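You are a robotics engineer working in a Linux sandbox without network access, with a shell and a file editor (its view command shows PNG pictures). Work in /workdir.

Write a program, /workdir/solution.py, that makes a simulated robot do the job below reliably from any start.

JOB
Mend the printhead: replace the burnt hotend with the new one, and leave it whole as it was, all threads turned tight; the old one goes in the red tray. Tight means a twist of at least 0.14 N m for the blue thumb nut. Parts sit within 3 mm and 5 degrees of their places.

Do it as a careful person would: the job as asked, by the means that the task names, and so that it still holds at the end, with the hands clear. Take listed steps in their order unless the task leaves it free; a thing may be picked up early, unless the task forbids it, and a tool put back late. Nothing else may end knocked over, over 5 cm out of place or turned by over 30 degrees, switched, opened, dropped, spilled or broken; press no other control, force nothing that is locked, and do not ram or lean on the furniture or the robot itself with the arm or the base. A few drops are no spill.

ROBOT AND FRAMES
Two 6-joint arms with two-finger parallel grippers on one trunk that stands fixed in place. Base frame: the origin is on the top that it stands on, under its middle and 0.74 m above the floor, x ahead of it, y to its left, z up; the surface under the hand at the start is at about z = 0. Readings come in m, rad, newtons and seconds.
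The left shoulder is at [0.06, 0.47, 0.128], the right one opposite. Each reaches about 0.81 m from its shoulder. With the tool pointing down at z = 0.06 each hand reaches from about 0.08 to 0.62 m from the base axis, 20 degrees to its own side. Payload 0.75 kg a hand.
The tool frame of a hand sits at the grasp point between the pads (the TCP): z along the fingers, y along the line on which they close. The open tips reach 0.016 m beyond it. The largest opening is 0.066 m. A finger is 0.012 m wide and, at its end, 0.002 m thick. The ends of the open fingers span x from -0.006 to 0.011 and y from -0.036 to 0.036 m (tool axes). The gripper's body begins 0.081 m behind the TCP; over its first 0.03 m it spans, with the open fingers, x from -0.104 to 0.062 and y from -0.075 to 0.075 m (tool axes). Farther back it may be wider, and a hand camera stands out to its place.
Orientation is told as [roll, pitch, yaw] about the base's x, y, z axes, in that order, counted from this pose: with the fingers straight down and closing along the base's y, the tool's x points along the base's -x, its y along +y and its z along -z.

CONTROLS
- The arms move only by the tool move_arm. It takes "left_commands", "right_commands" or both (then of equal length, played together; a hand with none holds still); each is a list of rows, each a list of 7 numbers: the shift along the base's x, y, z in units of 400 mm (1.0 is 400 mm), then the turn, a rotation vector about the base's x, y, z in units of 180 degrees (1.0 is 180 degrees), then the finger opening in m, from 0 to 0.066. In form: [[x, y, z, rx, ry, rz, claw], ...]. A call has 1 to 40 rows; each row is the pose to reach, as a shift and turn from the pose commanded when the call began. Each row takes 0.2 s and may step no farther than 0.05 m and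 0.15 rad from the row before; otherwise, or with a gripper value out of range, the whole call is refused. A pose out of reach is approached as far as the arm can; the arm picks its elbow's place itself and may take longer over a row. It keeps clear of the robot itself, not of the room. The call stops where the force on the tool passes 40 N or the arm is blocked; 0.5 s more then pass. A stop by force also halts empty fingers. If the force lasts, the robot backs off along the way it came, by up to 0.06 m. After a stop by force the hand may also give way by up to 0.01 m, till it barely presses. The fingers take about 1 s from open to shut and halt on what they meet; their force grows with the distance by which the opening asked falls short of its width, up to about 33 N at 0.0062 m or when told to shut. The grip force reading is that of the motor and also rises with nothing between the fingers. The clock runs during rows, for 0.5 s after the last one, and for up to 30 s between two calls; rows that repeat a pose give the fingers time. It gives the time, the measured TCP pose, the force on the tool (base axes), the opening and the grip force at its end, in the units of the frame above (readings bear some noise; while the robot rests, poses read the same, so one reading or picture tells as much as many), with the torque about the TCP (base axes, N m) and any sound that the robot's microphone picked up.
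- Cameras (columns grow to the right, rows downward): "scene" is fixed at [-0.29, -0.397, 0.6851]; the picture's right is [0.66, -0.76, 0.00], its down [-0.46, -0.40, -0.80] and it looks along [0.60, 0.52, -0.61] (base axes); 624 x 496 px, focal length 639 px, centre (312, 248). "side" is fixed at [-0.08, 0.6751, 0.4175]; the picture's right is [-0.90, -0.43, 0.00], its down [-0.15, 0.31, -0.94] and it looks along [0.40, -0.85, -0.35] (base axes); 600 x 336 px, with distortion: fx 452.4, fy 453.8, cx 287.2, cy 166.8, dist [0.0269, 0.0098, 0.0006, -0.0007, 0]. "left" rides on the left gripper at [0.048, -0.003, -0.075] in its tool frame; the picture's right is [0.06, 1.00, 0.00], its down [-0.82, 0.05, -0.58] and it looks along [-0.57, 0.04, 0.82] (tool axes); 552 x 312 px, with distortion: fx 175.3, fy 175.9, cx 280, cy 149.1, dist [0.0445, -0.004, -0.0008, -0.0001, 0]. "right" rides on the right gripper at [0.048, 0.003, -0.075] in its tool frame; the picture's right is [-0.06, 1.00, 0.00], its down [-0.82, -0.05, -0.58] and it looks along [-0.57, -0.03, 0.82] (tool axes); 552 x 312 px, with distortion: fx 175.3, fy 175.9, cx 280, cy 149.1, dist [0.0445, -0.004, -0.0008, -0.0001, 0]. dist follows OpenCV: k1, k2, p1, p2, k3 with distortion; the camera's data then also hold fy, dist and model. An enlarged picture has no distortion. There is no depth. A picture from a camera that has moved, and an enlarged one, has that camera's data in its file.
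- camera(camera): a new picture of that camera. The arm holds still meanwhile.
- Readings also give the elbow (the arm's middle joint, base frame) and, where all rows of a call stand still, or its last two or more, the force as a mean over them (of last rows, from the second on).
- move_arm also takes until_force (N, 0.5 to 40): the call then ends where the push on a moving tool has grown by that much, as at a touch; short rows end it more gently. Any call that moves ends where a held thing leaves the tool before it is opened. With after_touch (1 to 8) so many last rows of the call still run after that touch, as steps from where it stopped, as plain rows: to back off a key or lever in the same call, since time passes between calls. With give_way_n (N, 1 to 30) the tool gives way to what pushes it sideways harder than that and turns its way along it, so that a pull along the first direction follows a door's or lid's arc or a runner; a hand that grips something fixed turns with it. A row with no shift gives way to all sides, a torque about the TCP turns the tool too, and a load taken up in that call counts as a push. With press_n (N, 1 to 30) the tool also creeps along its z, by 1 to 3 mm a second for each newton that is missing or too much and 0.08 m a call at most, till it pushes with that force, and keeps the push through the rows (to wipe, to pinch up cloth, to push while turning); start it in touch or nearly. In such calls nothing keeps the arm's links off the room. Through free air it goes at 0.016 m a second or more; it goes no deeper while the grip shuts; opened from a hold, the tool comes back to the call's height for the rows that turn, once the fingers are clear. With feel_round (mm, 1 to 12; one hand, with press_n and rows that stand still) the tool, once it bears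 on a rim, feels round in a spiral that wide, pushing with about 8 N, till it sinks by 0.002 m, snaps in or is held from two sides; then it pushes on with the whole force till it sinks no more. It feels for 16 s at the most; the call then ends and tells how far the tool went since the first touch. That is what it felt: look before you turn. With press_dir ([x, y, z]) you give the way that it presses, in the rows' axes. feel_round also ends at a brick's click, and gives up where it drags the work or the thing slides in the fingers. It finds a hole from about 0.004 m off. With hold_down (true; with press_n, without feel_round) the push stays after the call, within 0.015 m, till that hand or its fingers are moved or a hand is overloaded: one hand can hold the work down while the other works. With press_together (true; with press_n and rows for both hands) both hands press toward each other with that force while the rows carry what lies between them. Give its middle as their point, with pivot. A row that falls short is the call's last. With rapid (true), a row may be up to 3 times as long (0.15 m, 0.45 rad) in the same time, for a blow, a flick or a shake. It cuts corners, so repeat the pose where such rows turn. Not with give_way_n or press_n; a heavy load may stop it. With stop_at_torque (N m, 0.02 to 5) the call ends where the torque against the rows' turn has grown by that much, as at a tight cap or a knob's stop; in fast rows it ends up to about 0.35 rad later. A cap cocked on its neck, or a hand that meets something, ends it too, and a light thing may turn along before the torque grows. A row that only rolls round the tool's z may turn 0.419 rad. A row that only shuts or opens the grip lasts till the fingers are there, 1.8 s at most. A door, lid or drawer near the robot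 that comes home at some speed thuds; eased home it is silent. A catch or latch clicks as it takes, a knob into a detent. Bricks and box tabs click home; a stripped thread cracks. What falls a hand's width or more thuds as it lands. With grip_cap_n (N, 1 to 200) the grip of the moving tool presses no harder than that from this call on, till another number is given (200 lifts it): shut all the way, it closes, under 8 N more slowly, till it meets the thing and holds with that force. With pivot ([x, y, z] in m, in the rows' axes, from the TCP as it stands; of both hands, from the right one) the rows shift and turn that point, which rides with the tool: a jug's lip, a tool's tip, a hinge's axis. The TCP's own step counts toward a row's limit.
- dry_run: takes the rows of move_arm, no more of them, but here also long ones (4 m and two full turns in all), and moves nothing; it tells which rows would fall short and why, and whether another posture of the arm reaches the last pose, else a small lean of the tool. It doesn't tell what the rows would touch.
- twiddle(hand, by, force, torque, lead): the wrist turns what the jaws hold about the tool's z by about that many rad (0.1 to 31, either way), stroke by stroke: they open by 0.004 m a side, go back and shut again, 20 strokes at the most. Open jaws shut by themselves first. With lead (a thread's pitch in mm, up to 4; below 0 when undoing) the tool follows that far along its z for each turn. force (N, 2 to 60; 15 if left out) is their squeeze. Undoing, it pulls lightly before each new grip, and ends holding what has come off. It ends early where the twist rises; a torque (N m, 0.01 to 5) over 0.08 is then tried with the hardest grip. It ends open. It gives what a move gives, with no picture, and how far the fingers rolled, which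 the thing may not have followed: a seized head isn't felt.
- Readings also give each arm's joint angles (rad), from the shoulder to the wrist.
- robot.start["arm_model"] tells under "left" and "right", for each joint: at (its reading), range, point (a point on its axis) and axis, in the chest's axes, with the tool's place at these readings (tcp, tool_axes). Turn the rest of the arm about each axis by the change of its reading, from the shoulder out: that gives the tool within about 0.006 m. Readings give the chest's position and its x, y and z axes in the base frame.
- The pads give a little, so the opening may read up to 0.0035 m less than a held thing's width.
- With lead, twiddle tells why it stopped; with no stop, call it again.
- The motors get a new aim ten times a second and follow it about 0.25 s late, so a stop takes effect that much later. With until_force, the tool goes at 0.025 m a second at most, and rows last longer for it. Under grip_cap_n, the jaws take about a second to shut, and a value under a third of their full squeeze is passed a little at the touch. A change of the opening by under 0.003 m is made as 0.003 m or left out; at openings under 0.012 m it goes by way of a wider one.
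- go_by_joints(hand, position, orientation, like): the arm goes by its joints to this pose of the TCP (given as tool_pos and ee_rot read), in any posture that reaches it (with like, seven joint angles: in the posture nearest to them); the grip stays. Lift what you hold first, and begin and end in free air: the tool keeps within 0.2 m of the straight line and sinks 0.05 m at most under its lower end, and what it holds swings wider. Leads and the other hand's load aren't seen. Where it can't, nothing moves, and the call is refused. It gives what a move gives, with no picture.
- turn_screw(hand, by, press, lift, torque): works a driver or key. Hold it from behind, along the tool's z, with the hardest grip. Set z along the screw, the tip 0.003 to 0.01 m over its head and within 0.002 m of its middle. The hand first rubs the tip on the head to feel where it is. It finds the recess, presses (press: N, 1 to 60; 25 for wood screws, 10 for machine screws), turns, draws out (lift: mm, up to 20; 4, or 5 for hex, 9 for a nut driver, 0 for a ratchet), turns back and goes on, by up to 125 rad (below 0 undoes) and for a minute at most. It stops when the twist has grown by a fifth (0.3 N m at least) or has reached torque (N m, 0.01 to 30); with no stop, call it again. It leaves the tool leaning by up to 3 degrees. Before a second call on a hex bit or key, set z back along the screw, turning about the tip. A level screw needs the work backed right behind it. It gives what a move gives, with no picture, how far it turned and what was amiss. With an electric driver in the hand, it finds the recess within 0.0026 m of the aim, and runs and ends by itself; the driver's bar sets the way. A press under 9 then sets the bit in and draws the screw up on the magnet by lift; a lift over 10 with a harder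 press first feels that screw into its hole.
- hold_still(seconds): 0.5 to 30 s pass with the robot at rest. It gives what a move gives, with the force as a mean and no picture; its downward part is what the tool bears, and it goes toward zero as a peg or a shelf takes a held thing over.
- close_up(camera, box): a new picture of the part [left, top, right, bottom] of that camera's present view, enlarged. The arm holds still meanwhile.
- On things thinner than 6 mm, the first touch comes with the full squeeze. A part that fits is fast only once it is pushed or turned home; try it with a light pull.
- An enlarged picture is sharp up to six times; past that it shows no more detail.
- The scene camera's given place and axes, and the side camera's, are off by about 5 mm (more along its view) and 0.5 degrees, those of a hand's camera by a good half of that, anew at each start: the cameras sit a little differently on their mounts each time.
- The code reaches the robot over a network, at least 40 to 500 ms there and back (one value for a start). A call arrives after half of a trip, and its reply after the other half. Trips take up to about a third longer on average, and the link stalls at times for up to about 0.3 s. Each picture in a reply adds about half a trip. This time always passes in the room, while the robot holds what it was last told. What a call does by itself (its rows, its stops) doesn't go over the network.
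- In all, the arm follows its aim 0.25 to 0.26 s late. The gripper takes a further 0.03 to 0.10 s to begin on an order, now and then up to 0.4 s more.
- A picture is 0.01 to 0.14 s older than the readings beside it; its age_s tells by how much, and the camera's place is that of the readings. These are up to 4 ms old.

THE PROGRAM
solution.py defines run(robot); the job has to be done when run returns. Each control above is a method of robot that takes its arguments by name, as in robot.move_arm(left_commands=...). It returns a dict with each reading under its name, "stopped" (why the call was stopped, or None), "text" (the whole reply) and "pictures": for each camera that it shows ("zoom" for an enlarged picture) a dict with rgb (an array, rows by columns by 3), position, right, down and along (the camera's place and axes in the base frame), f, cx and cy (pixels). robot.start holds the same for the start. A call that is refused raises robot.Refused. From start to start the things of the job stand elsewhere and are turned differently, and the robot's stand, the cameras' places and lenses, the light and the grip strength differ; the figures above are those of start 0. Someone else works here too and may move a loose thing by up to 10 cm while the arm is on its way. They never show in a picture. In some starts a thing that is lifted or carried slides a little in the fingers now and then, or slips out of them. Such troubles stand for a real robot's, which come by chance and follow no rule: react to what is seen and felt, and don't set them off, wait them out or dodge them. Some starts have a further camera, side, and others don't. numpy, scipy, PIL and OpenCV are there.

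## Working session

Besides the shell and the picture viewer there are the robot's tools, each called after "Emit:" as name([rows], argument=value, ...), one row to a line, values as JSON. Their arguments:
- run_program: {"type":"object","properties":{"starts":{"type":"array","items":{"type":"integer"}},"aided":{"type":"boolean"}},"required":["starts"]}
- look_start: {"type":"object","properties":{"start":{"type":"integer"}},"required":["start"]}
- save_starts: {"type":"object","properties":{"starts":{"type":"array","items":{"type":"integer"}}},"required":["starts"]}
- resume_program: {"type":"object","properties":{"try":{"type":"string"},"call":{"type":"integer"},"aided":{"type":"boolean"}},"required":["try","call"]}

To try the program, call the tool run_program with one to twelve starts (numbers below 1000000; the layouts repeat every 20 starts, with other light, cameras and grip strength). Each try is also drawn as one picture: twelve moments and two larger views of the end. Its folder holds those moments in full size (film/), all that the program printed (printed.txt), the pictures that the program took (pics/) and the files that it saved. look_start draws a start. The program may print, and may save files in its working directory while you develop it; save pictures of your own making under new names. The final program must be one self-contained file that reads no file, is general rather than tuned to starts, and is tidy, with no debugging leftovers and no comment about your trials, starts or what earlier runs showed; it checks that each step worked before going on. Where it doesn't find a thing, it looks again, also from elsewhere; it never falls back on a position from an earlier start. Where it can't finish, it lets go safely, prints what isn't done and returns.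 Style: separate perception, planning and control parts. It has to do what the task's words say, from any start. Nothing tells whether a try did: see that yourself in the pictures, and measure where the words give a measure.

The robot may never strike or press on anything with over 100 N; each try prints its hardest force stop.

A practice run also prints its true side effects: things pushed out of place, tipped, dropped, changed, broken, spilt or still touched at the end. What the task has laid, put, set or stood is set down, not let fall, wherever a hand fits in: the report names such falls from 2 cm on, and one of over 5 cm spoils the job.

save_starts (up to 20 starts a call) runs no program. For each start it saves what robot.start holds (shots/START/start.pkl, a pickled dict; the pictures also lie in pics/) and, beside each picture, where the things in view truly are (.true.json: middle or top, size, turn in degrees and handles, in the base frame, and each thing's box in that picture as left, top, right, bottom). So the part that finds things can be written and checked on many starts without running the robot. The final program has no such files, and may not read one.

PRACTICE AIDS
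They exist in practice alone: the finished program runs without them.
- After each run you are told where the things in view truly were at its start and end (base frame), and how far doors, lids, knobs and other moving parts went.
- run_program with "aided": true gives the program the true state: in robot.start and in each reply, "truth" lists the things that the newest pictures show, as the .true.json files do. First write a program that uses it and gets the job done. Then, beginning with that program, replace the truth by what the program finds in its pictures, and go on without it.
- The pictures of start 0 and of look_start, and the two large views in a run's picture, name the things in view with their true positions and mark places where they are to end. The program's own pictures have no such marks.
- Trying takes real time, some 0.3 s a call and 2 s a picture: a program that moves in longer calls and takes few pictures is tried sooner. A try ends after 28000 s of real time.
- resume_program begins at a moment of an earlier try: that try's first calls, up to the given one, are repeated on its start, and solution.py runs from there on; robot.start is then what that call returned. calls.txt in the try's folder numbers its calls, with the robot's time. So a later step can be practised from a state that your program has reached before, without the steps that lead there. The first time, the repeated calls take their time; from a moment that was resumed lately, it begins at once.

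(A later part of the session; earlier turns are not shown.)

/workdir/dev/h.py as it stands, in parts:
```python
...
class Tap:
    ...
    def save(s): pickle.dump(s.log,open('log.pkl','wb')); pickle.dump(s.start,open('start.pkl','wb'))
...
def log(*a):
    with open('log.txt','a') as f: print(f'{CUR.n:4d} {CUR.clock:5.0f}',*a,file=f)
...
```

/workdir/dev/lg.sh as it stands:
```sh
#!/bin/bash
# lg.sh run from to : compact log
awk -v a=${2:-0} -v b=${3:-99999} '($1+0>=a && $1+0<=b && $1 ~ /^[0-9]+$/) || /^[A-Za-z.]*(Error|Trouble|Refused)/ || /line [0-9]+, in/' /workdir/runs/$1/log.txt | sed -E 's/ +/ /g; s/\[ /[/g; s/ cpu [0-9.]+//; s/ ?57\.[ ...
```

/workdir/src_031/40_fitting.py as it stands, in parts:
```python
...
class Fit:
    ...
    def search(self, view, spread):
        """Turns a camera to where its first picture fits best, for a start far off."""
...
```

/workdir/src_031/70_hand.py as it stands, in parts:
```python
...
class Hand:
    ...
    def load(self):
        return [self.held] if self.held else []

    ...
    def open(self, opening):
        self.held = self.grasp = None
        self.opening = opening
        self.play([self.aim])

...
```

```bash
cd /workdir; f(){ grep -E "==|TROUBLE|<reach>|<find|<gone|SOUND|DROP" runs/031_start$1/log.txt | sed -E 's/ +/ /g; s/ cpu.*//' | cut -c1-140 | head -${2:-60}; }; f 16 | tail -n +8; echo; f 18 | tail -n +12
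```

```text
 119 209 <reach> left thumb nut lean 0 wrist az 105 cam up open 34
 229 402 == put_aside fan cover
 229 402 <reach> right fan cover lean 30 wrist az -89 cam up open 66
 246 479 TROUBLE a pose is out of reach
 247 483 DROP fan cover [-127.1 -58.8 158.8] z[48.4 23.2 20.1]
 249 486 TROUBLE injected drop
 261 494 == put_aside fan cover
 285 562 == scrap burnt hotend
 285 562 <reach> right burnt hotend lean 45 wrist az -74 cam down open 36
 326 632 == build_in new hotend
 326 632 <reach> left new hotend lean 10 wrist az -106 cam up open 36
 341 679 DROP new hotend [-41. 157.6 124.8] z[ 39.7 -40.9 5.9]
 343 683 TROUBLE injected drop
 353 688 <find_seated> new hotend False
 355 688 <find> new hotend scene True [253.4 158.1 22.9] [-56.6 -9. 0. ]
 355 688 == build_in new hotend
 355 688 <reach> left new hotend lean 15 wrist az -156 cam up open 45
 364 732 TROUBLE the arm stopped: stopped in row 2 (left hand): the force on the tool passed its limit at 51 N (the readings are from after 
 375 742 == build_in new hotend
 375 742 <reach> left new hotend lean 14 wrist az -156 cam down open 45
 415 828 <reach> left new hotend lean 36 wrist az -2 cam down open 36
 483 934 == build_in fan cover
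 483 934 <reach> right fan cover lean 25 wrist az -30 cam up open 66
 532 1006 == screw_on thumb nut
 532 1006 <reach> right thumb nut lean 1 wrist az 95 cam down open 34
 685 1238 == screw_on thumb nut
 685 1238 <reach> left thumb nut lean 1 wrist az 101 cam down open 34

 240 458 <reach> right burnt hotend lean 45 wrist az -75 cam down open 36
 280 523 == build_in new hotend
 280 523 <reach> left new hotend lean 0 wrist az -101 cam up open 45
 320 600 <reach> left new hotend lean 45 wrist az 90 cam up open 36
 335 630 DROP new hotend [ 24.3 177.1 141.3] z[36.8 40.8 16.2]
 337 634 TROUBLE injected drop
 347 638 <find_seated> new hotend False
 349 638 <find> new hotend scene True [355.7 171.7 22.9] [57.3 -1.3 -0. ]
 349 638 == build_in new hotend
 349 638 <reach> left new hotend lean 0 wrist az -1 cam down open 36
 388 716 <reach> left new hotend lean 44 wrist az 91 cam up open 36
 442 794 == build_in fan cover
 442 794 <reach> right fan cover lean 25 wrist az -60 cam up open 66
 487 858 == screw_on thumb nut
 487 858 <reach> right thumb nut lean 0 wrist az 124 cam down open 34
 639 1075 == screw_on thumb nut
 639 1075 <reach> left thumb nut lean 0 wrist az 109 cam up open 34
 657 1110 DROP thumb nut [ 40. 50.9 134.8] z[-1.1 -0.8 57.3]
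 659 1116 TROUBLE injected drop
 669 1122 <find_seated> thumb nut False
 671 1122 <find> thumb nut scene True [326.3 70.8 32.4] [-0. 0. 57.3]
 671 1122 == screw_on thumb nut
 671 1122 <reach> left thumb nut lean 10 wrist az 31 cam up open 34
 703 1196 TROUBLE the thumb nut is not where it was expected
 707 1202 <gone> thumb nut
 708 1202 <find_seated> thumb nut False
 710 1202 <find> thumb nut scene True [312.5 194.7 18.5] [-0. 0. 57.3]
 710 1202 <reach> left thumb nut lean 0 wrist az 151 cam down open 34
```

```bash
cd /workdir; dev/lg.sh 031_start14 278 296; dev/lg.sh 031_start16 355 392; python3 - <<'E'
import pickle
L=pickle.load(open('/workdir/runs/031_start16/log.pkl','rb'))
for n,name,k,r in L:
    if 360<=n<=366 and name=='move_arm': print(n,len(k['left_commands']),[round(v,4) for v in k['left_commands'][-1]],r['left_tool_pos'],r['left_wrist_force'],r['left_width'],r['stopped'])
from PIL import Image
ims=[Image.open(f'/workdir/runs/031_start{s}/m{n:04d}.jpg') for s,n in ((14,286),(14,292),(16,359),(16,363))]
im=Image.new('RGB',(1490,312*len(ims)))
for i,a in enumerate(ims): im.paste(a,(0,312*i))
im.save('/workdir/view/a.jpg',quality=90)
E
```

```text
 278 456 == build_in new hotend
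 278 456 <reach> left new hotend lean 0 wrist az -160 cam up open 48
 282 484 l (311/330) corr 2.3 | new hotend [(122/126)/(31/37)] at [-54.8 184.3 10. ] z[35.8 44.8 -0. ] T[-56 185 11] y142 t90 tool [18.7 -7.6 52.3] w48.4
 286 488 l (269/307) corr 0.4 | new hotend [(141/146)/(0/0)] at [-54.9 184.2 10.1] z[35.7 44.8 -0. ] T[-56 185 11] y142 t90 tool [18.5 -9.7 15.3] w48.4
 292 494 l (276/300) corr 0.7 | new hotend [(2/60)/(0/0)] at [-59.4 177.7 5.9] z[17.1 8.2 -54.1] T[-55 186 30] y136 t88 tool [16.2 -0.7 32.8] w16.8
 292 494 TROUBLE neither hand can move the new hotend
 296 504 TROUBLE the new hotend is not where it was expected
 296 504 l (314/367) corr 1.1 | new hotend [(4/136)/(0/0)] at [-61.5 182.2 151. ] z[16.9 8.5 -54.1] T[-57 189 174] y136 t88 tool [15.8 -1.4 32. ] w16.8
 296 504 TROUBLE neither hand can move the new hotend
 355 688 <find> new hotend scene True [253.4 158.1 22.9] [-56.6 -9. 0. ]
 355 688 == build_in new hotend
 355 688 <reach> left new hotend lean 15 wrist az -156 cam up open 45
 359 723 l (248/332) corr 1.1 | new hotend [(107/112)/(3/6)] at [-32.4 131.2 10.1] z[-56.8 -7.8 0.5] T[-33 131 11] y98 t90 tool [-0.9 4.8 51.6] w45.1
 363 728 l (253/308) corr 0.5 | new hotend [(111/116)/(3/6)] at [-32.3 131.1 10.1] z[-56.8 -7.7 0.4] T[-33 131 11] y98 t90 tool [4.5 2.1 30.4] w46.8
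 364 732 TROUBLE the arm stopped: stopped in row 2 (left hand): the force on the tool passed its limit at 51 N (the readings are from after the stop); the commanded pose is now the measured 
 369 742 <recover>
 375 742 == build_in new hotend
 375 742 <reach> left new hotend lean 14 wrist az -156 cam down open 45
 379 771 l (287/325) corr 0.8 | new hotend [(111/111)/(4/7)] at [-33.8 130.9 11. ] z[-56.7 -8.4 -0. ] T[-33 131 11] y98 t90 tool [2.4 -2.3 44.6] w45.1
 383 776 l (252/267) corr 0.6 | new hotend [(114/114)/(3/7)] at [-34.4 130.8 10.9] z[-56.7 -8.5 -0.6] T[-33 131 11] y98 t90 tool [-4.6 -3.1 14.3] w45.1
 389 783 l (255/280) corr 1.2 | new hotend [(75/78)/(0/5)] at [-31.3 133.9 25.3] z[-52.7 -22.4 -2.6] T[-33 132 27] y110 t87 tool [-10.8 0.2 14.2] w20.4
360 6 [-0.0014, -0.0034, -0.0941, -0.0039, -0.0013, -0.0038, 0.045] [0.2396, 0.1447, 0.051] [-6.0, 5.0, 33.2] 0.0468 None
364 2 [-0.003, 0.0035, -0.0356, 0.0061, 0.0049, 0.0013, 0.045] [0.2392, 0.1451, 0.0509] [-1.6, 1.2, 3.9] 0.0451 stopped in row 2 (left hand): the force on the tool passed its limit at 51 N (the readings are from after the stop); the commanded pose is now the measured one
365 34 [-0.0223, 0.628, 0.5007, -0.1435, -0.0306, 0.8638, 0.045] [0.2321, 0.391, 0.2558] [0.2, -0.6, 1.5] 0.0451 None
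```

View /workdir/view/a.jpg

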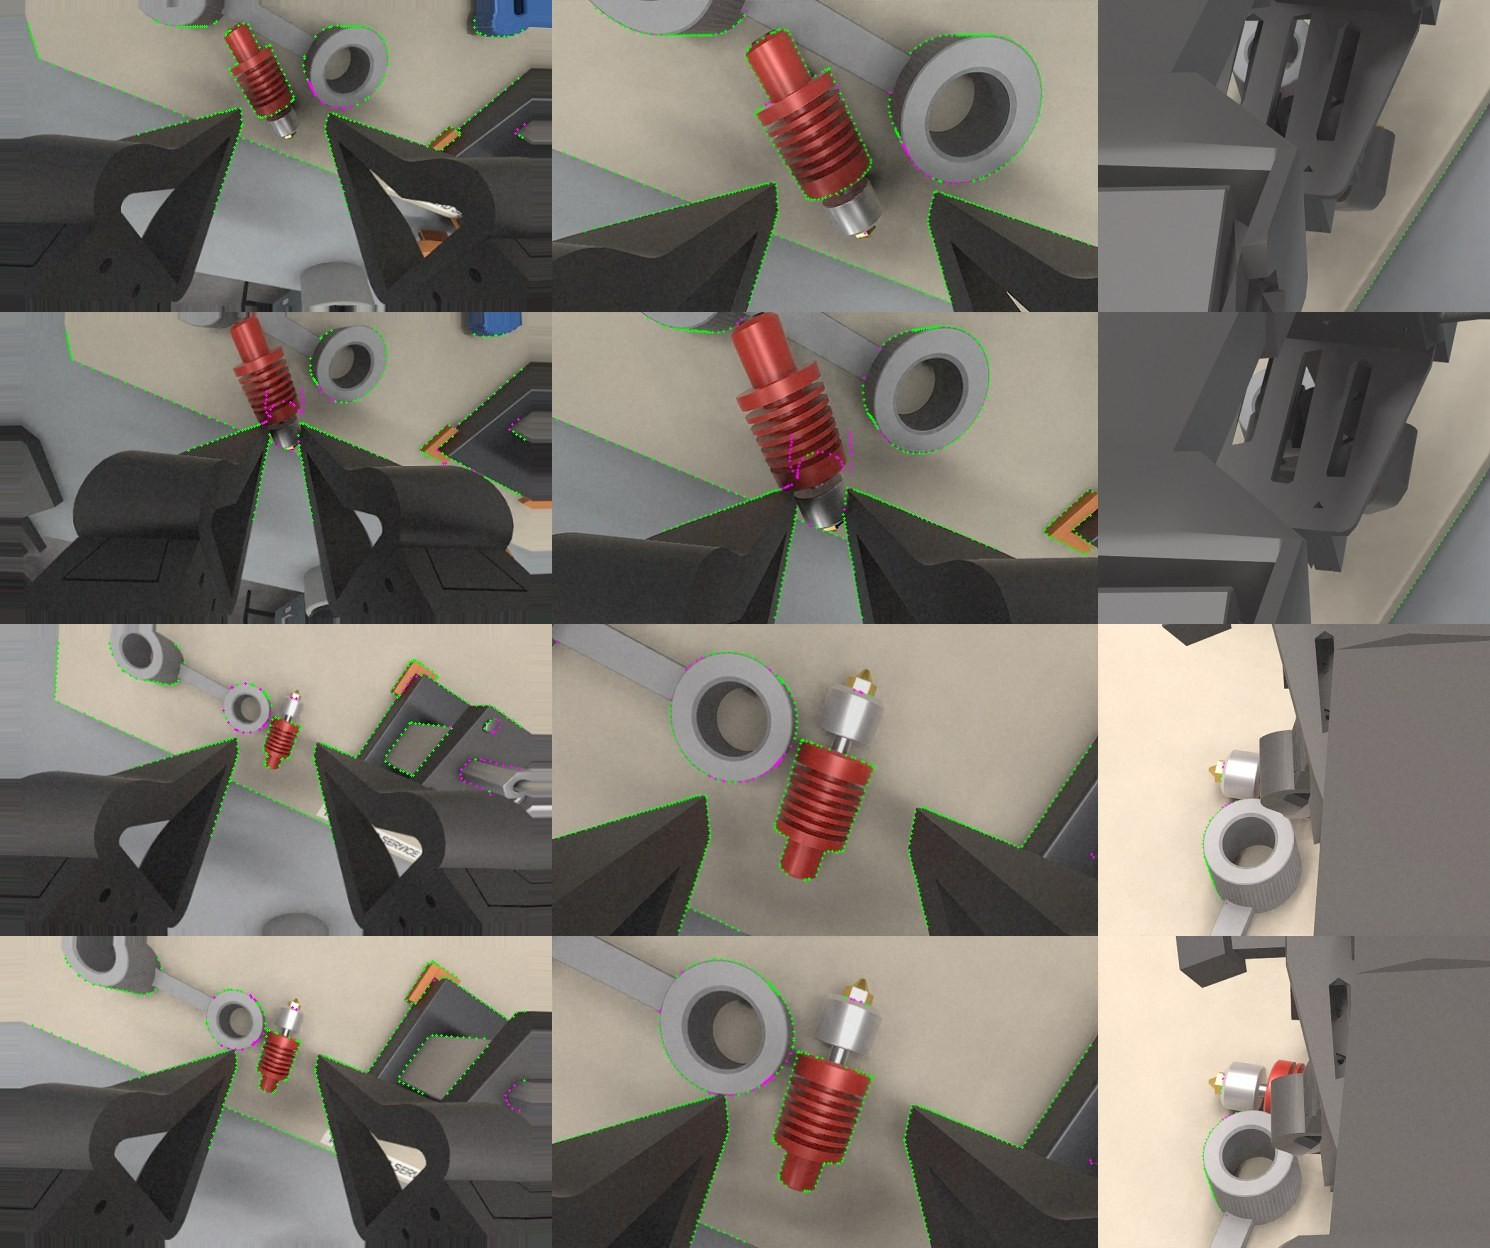

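```bash
cd /workdir; dev/lg.sh 031_start18 671 712; for s in 0 10; do n=$(grep "TROUBLE the thumb nut" runs/031_start$s/log.txt | head -1 | awk '{print $1}'); dev/lg.sh 031_start$s $((n-12)) $((n+22)); echo; done; python3 - <<'E'
from PIL import Image
import glob
fs=[sorted(glob.glob(f'/workdir/runs/031_start{s}/pics/*scene.png'))[-1] for s in (15,17)]+[f'/workdir/shots/{s}/pics/000_scene.png' for s in (2,3,4,19)]
im=Image.new('RGB',(624*3,496*2))
for i,f in enumerate(fs): im.paste(Image.open(f).convert('RGB').resize((624,496)),(624*(i%3),496*(i//3)))
im.save('/workdir/view/a.jpg',quality=90)
E
```

```text
 671 1122 <find> nut scene True [326.3 70.8 32.4] [-0. 0.]
 671 1122 == screw_on nut
 671 1122 <reach> left nut lean 10 wrist az 31 cam up open 34
 675 1157 l (354/381) corr 2.5 | nut [(90/100)/(64/64)] at [38.7 50.7 20.4] z[-0.1 0.3] T[39 51 21] y-114 t0 tool [-2.8 -0. 50.8] w34.1
 679 1161 l (266/276) corr 0.7 | nut [(87/95)/(35/36)] at [38.6 50.6 20.6] z[-0.3 0.3] T[39 51 21] y-114 t0 tool [4.9 -0.2 17.9] w34.1
 685 1169 l (224/237) corr 1.1 | nut [(65/71)/(11/11)] at [36.8 52.4 35. ] z[0.6 -0.9] T[37 53 36] y-114 t1 tool [2.9 0. 14.2] w19.6
 689 1178 l (132/179) corr 0.5 | nut [(69/98)/(28/59)] at [18.6 179. 55.1] z[-1.8 1.6] T[19 178 57] y-156 t62 tool [1.3 0.1 18.2] w19.6
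 694 1185 l (139/153) corr 1.5 | nut [(71/101)/(35/55)] at [17.6 180.2 10.8] z[-3.9 2.5] T[18 179 12] y-160 t59 tool [1.7 0.3 17.3] w19.6
 698 1189 l (144/148) corr 1.4 | nut [(62/91)/(42/56)] at [17.5 179.2 9.2] z[-2.1 1.3] T[18 178 10] y-163 t54 tool [1.9 0.1 16.7] w19.6
 703 1196 TROUBLE the nut is not where it was expected
 703 1196 l (150/172) corr 0.7 | nut [(8/127)/(15/75)] at [17.2 179.2 9.2] z[-2.1 1.3] T[25 174 7] y-179 t0 tool [-9.7 -0.7 48.3] w33.5
 707 1202 <gone> nut
 708 1202 <find_seated> nut False
 710 1202 <find> nut scene True [312.5 194.7 18.5] [-0. 0.]
 710 1202 <reach> left nut lean 0 wrist az 151 cam down open 34
 476 676 l (490/512) corr 0.9 | fan cover [(317/325)/(234/242)] at [0.1 0.5 75.4] z[0.2 0.1] T[0 0 76] y-90 t0 tool [-4.7 -0.2 43.8] w66.1
 481 682 == screw_on nut
 481 682 <reach> right nut lean 2 wrist az 169 cam down open 34
 485 689 TROUBLE the nut is not where it was expected
 485 689 r (128/132) corr 2.9 | nut [(0/129)/(0/70)] at [42.8 -108.4 6.5] z[-1.6 0.3] T[-54 -114 7] y-140 t0 tool [1.3 -2.1 51.4] w34.4
 486 689 <find> nut right False [327.8 -96.4 18.4] [-1.5 0.3]
 486 689 TROUBLE the nut is not where it was expected
 489 696 <recover>
 495 696 <find_seated> nut False
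 497 696 <find> nut scene True [231. -101.3 18.6] [-0. -0.]
 497 696 == screw_on nut
 497 696 <reach> right nut lean 0 wrist az -166 cam down open 34
 501 708 r (106/120) corr 1.6 | nut [(126/127)/(73/73)] at [-53.8 -113.5 6.4] z[-0.3 -0.7] T[-54 -114 7] y-140 t0 tool [2. 4. 55.9] w34.4
 505 711 r (107/110) corr 0.7 | nut [(139/139)/(72/73)] at [-53.5 -113.3 5.9] z[-0.9 -1.1] T[-54 -114 7] y-140 t0 tool [2.4 0.9 16.7] w34.4

 569 899 <wind> 0.12 fr 0.05 35 -> 0.29
 574 909 == screw_on nut
 574 909 <reach> left nut lean 0 wrist az 113 cam down open 34
 578 917 TROUBLE the nut is not where it was expected
 578 917 l (102/105) corr 2.5 | nut [(0/127)/(0/57)] at [28.6 108.8 6.2] z[-0.1 0.3] T[-28 107 7] y-95 t0 tool [0.2 0.3 56.4] w34.3
 580 917 <find> nut left True [258. 124. 18.5] [0. -0.]
 580 917 TROUBLE the nut is not where it was expected
 583 926 <recover>
 589 926 == screw_on nut
 589 926 <reach> left nut lean 0 wrist az 77 cam down open 34
 593 936 l (119/142) corr 0.8 | nut [(123/126)/(58/58)] at [-29.2 107. 6.3] z[-0.1 0.7] T[-28 107 7] y-95 t0 tool [1.8 0.4 52.7] w34.3
 597 941 l (126/152) corr 0.5 | nut [(135/135)/(55/55)] at [-29.5 107. 6.5] z[-0.3 1.2] T[-28 107 7] y-95 t0 tool [2.5 -0.7 17.8] w34.3
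```

View /workdir/view/a.jpg

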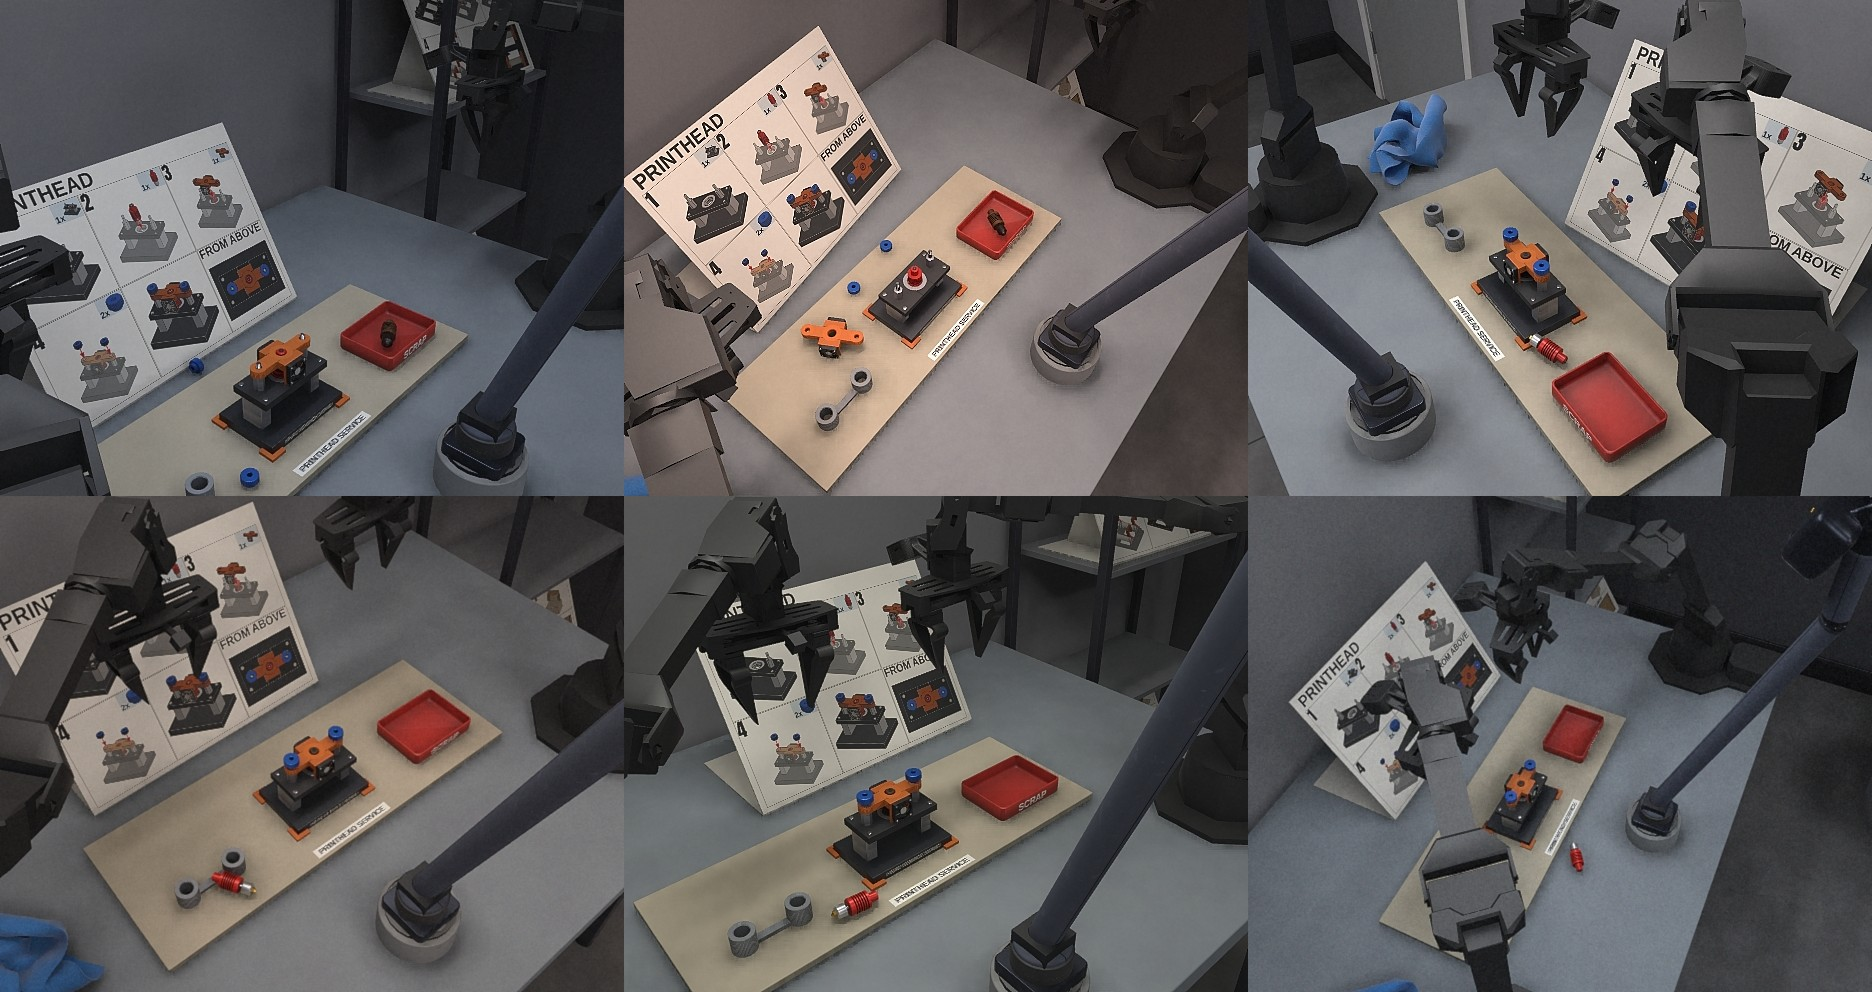

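```bash
cd /workdir/dev; cat reg.py replay.py; cat > t40.py <<'E'
import re,glob,sys,collections,numpy as np
S=collections.defaultdict(list)
for f in sum((glob.glob(f'/workdir/runs/{r}_start*/log.txt') for r in sys.argv[1:]),[]):
    for l in open(f):
        m=re.search(r'^ *(\d+).*\| (.*?) \[\((\d+), (\d+)\), \((\d+), (\d+)\)\] at \[(.*?)\] z\[(.*?)\] T\[(.*?)\] y(\S+) t(\S+) tool \[(.*?)\] w([\d.]+)',l)
        if not m: continue
        n,name,a,b,c,d,p,z,T,y,t,tool,w=m.groups(); w=float(w)
        held=w<{'thumb nut':22,'fan cover':56}.get(name,23)
        e=np.linalg.norm(np.array(p.split(),float)-np.array(T.split(),float)); tilt=np.degrees(np.arccos(np.clip(float(z.split()[2])/57.3,-1,1)))
        S[name,held].append(((int(a)+int(c))/max(int(b)+int(d),1),e,abs(tilt-float(t)),f.split('/')[-2],n))
for k,v in sorted(S.items()):
    good=[x for x in v if x[1]<2.5 and x[2]<8]; bad=[x for x in v if x not in good]
    print(k,len(good),np.percentile([x[0] for x in good],[0,1,5,25,50]).round(2),'bad:',[(round(x[0],2),round(x[1],1),round(x[2]),x[3][:3]+x[3][9:],x[4]) for x in bad if x[0]>.3][:9])
E
python3 t40.py 030 031
```

```text
"""reg.py tag step : replay every step-th look of runs 028+, store results; reg.py a b : compare"""
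from replay import *
import glob,collections
from multiprocessing import Pool
def one(p):
    try:
        e,hand,part,leeway=load(p); b=e.bench; bad=0
        try: h._look(e,hand,part,leeway)
        except Trouble: bad=1
        f=h.LAST[0]
        if not part: return None
        t=[t for t in CUR().lasttruth or [] if part.name.split()[-1] in t['name'] and part.name.split()[0] in t['name']]
        st=CUR().truth.get('printhead')
        d=None
        if t and st: d=min(((part.position-b.stand.position)-(np.array(x['centre'])-[*st['centre'][:2],0.012]) for x in t),key=np.linalg.norm)/MM
        state='held' if part is hand.held else 'in' if part in b.built_in else 'loose'
        return p,part.name,state,bad,f.support([part]),f.support([b.board,b.stand],f.views[0]),d,f.support([part],f.views[-1])[1]
    except Exception as x: return None
CUR=h.current
def show(tag):
    R=pickle.load(open(f'/tmp/reg_{tag}.pkl','rb')); G=collections.defaultdict(list)
    for r in R: G[r[1],r[2]+('1' if r[2]=='held' and r[7]<=15 else '')].append(r)
    for k in sorted(G):
        g=G[k]; s=np.array([r[4][0]/max(r[4][1],1) for r in g]); d=np.array([r[6] for r in g if r[6] is not None and not r[3]])
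        print(f'{tag} {k[0]:13s}{k[1]:6s} n{len(g):3d} bad {sum(r[3] for r in g)} sup {np.percentile(s,5):.2f} {np.median(s):.2f} rms',np.sqrt((d**2).mean(0)).round(2).tolist(),'mean z',d[:,2].mean().round(2))
    print('bench',np.percentile([r[5][0]/max(r[5][1],1) for r in R],[1,5,50]).round(2).tolist())
if __name__=='__main__':
    tag=sys.argv[1]
    if len(sys.argv)>2:
        files=sorted(glob.glob(f'../runs/{sys.argv[3] if len(sys.argv)>3 else "028"}_*/looks/*.pkl'))[::int(sys.argv[2])]
        with Pool(2) as P: R=[r for r in P.map(one,files,4) if r]
        pickle.dump(R,open(f'/tmp/reg_{tag}.pkl','wb'))
    show(tag)
"""replay.py [-o] looks/NNNN.pkl ... : re-run logged looks with the present code"""
import h; from h import *
class Fake:
    def __init__(s,start,pics):
        s.start=start; s.Refused=Exception
        s.q=[{k:{**v,'rgb':cv2.imdecode(v['rgb'],cv2.IMREAD_COLOR)} for k,v in p.items()} for p in pics]
    def camera(s,**k): return {'pictures':s.q.pop(0)}
    close_up=camera
def refresh(b):
    b.board.solids,b.stand.solids,b.table.solids=BOARD,STAND,TABLE; b.table.pose=pose()
    for p,k in zip(b.parts,(TRAY,COVER,NEW_HOTEND,BURNT_HOTEND,NUT,NUT)): p.kind,p.solids=k,k.solids
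def load(path):
    blob,pics,truth=pickle.load(open(path,'rb')); start=pickle.load(open(os.path.dirname(path)+'/../start.pkl','rb'))
    t=Tap(Fake(start,pics)); t.lasttruth=truth; t.note({'truth':truth})
    b,hands,cam,hand,part,leeway=pickle.loads(zlib.decompress(blob)); refresh(b)
    e=Eyes(t,hands); e.bench,e.scene_camera=b,cam
    return e,hand,part,leeway
def replay(path,out=None):
    e,hand,part,leeway=load(path); b=e.bench; before=hand.tool; bad=''; t0=time.process_time()
    try: h._look(e,hand,part,leeway)
    except Trouble as x: bad=str(x)
    f=h.LAST[0]
    msg=f"{path.split('runs/')[-1].replace('/looks','')[:-4]} {f.support([b.board,b.stand],f.views[0])} corr {np.linalg.norm((hand.tool-before)[:3,3])/MM:.1f}"
    if part: msg+=f' | {part.name} {[f.support([part],v) for v in f.views]} {rel(b,part.pose)} {true_rel(part.name,(part.position-b.stand.position)/MM)}'
    if out: sheet(f,out)
    return ' '.join(msg.split()).replace('[ ','[')+f' {time.process_time()-t0:.1f}s '+bad,f
if __name__=='__main__':
    a=sys.argv[1:]; o='-o' in a
    for p in a:
        if p!='-o': print(replay(p,f'/workdir/view/r{os.path.basename(p)[:4]}.jpg' if o else None)[0],flush=True)
('burnt hotend', False) 51 [0.77 0.8  0.86 1.1  1.36] bad: []
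('burnt hotend', True) 65 [0.84 0.89 0.93 1.06 1.29] bad: [(1.36, np.float64(2.7), 0, '03115', '323')]
('fan cover', False) 93 [0.9  0.91 0.91 0.94 0.95] bad: []
('fan cover', True) 170 [0.88 0.9  0.92 0.94 0.95] bad: [(0.83, np.float64(4.2), 1, '0304', '436'), (0.94, np.float64(2.5), 0, '0310', '247'), (0.54, np.float64(13.5), 0, '03116', '265')]
('new hotend', False) 93 [0.73 0.75 0.87 0.96 0.98] bad: [(1.0, np.float64(4.0), 0, '0304', '314'), (0.97, np.float64(4.1), 0, '0304', '325'), (0.93, np.float64(4.0), 2, '0304', '329'), (1.0, np.float64(2.6), 0, '03013', '318')]
('new hotend', True) 186 [0.69 0.77 0.82 0.9  0.97] bad: [(0.96, np.float64(2.6), 1, '0304', '296'), (0.98, np.float64(3.6), 0, '0304', '300'), (0.99, np.float64(3.8), 1, '0304', '305'), (0.99, np.float64(3.4), 1, '0304', '309'), (0.97, np.float64(3.5), 3, '0304', '335'), (0.53, np.float64(6.4), 2, '03010', '443'), (0.76, np.float64(2.6), 1, '03010', '447'), (0.57, np.float64(3.6), 0, '03013', '325'), (0.9, np.float64(3.1), 6, '03116', '389')]
('thumb nut', False) 562 [0.68 0.88 0.91 0.94 0.96] bad: [(0.98, np.float64(2.6), 0, '0303', '212'), (1.0, np.float64(3.0), 0, '0303', '618'), (0.99, np.float64(2.5), 0, '0315', '613')]
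('thumb nut', True) 411 [0.71 0.79 0.84 0.91 0.94] bad: [(1.0, np.float64(2.8), 4, '0303', '203'), (0.98, np.float64(3.0), 3, '0303', '207'), (0.75, np.float64(4.1), 2, '03118', '188'), (0.74, np.float64(3.5), 0, '03118', '192'), (0.79, np.float64(3.8), 0, '03118', '656'), (0.62, np.float64(2.2), 62, '03118', '689'), (0.68, np.float64(1.7), 54, '03118', '694'), (0.71, np.float64(1.5), 51, '03118', '698')]
```

```bash
cd /workdir; ls; wc -l src/*.py; cat solution.py
```

```text
build.py
dev
mont.py
pics
runs
shots
solution.py
src
src_027
src_028
src_030
src_031
src_old1
start0
view
  170 src/10_geometry.py
  157 src/20_solids.py
  160 src/30_things.py
  356 src/40_fitting.py
  291 src/50_bench.py
  197 src/60_plan.py
  184 src/70_hand.py
  404 src/80_work.py
   52 src/90_job.py
 1971 total
import sys; sys.path.insert(0,'/workdir/dev')
from h import *
S=int(os.getcwd().split('start')[-1])
D={14:{('thumb nut',1):0,('fan cover',1):0},15:{('burnt hotend',1):0,('thumb nut',3):0},16:{('fan cover',1):70,('new hotend',1):0},
   17:{('thumb nut',2):60,('fan cover',2):0},18:{('new hotend',2):0,('thumb nut',4):0},0:{('burnt hotend',1):0,('fan cover',2):70}}
inject(D.get(S,{}),S)
run=guarded(lambda robot: whole(robot,most=18))
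```

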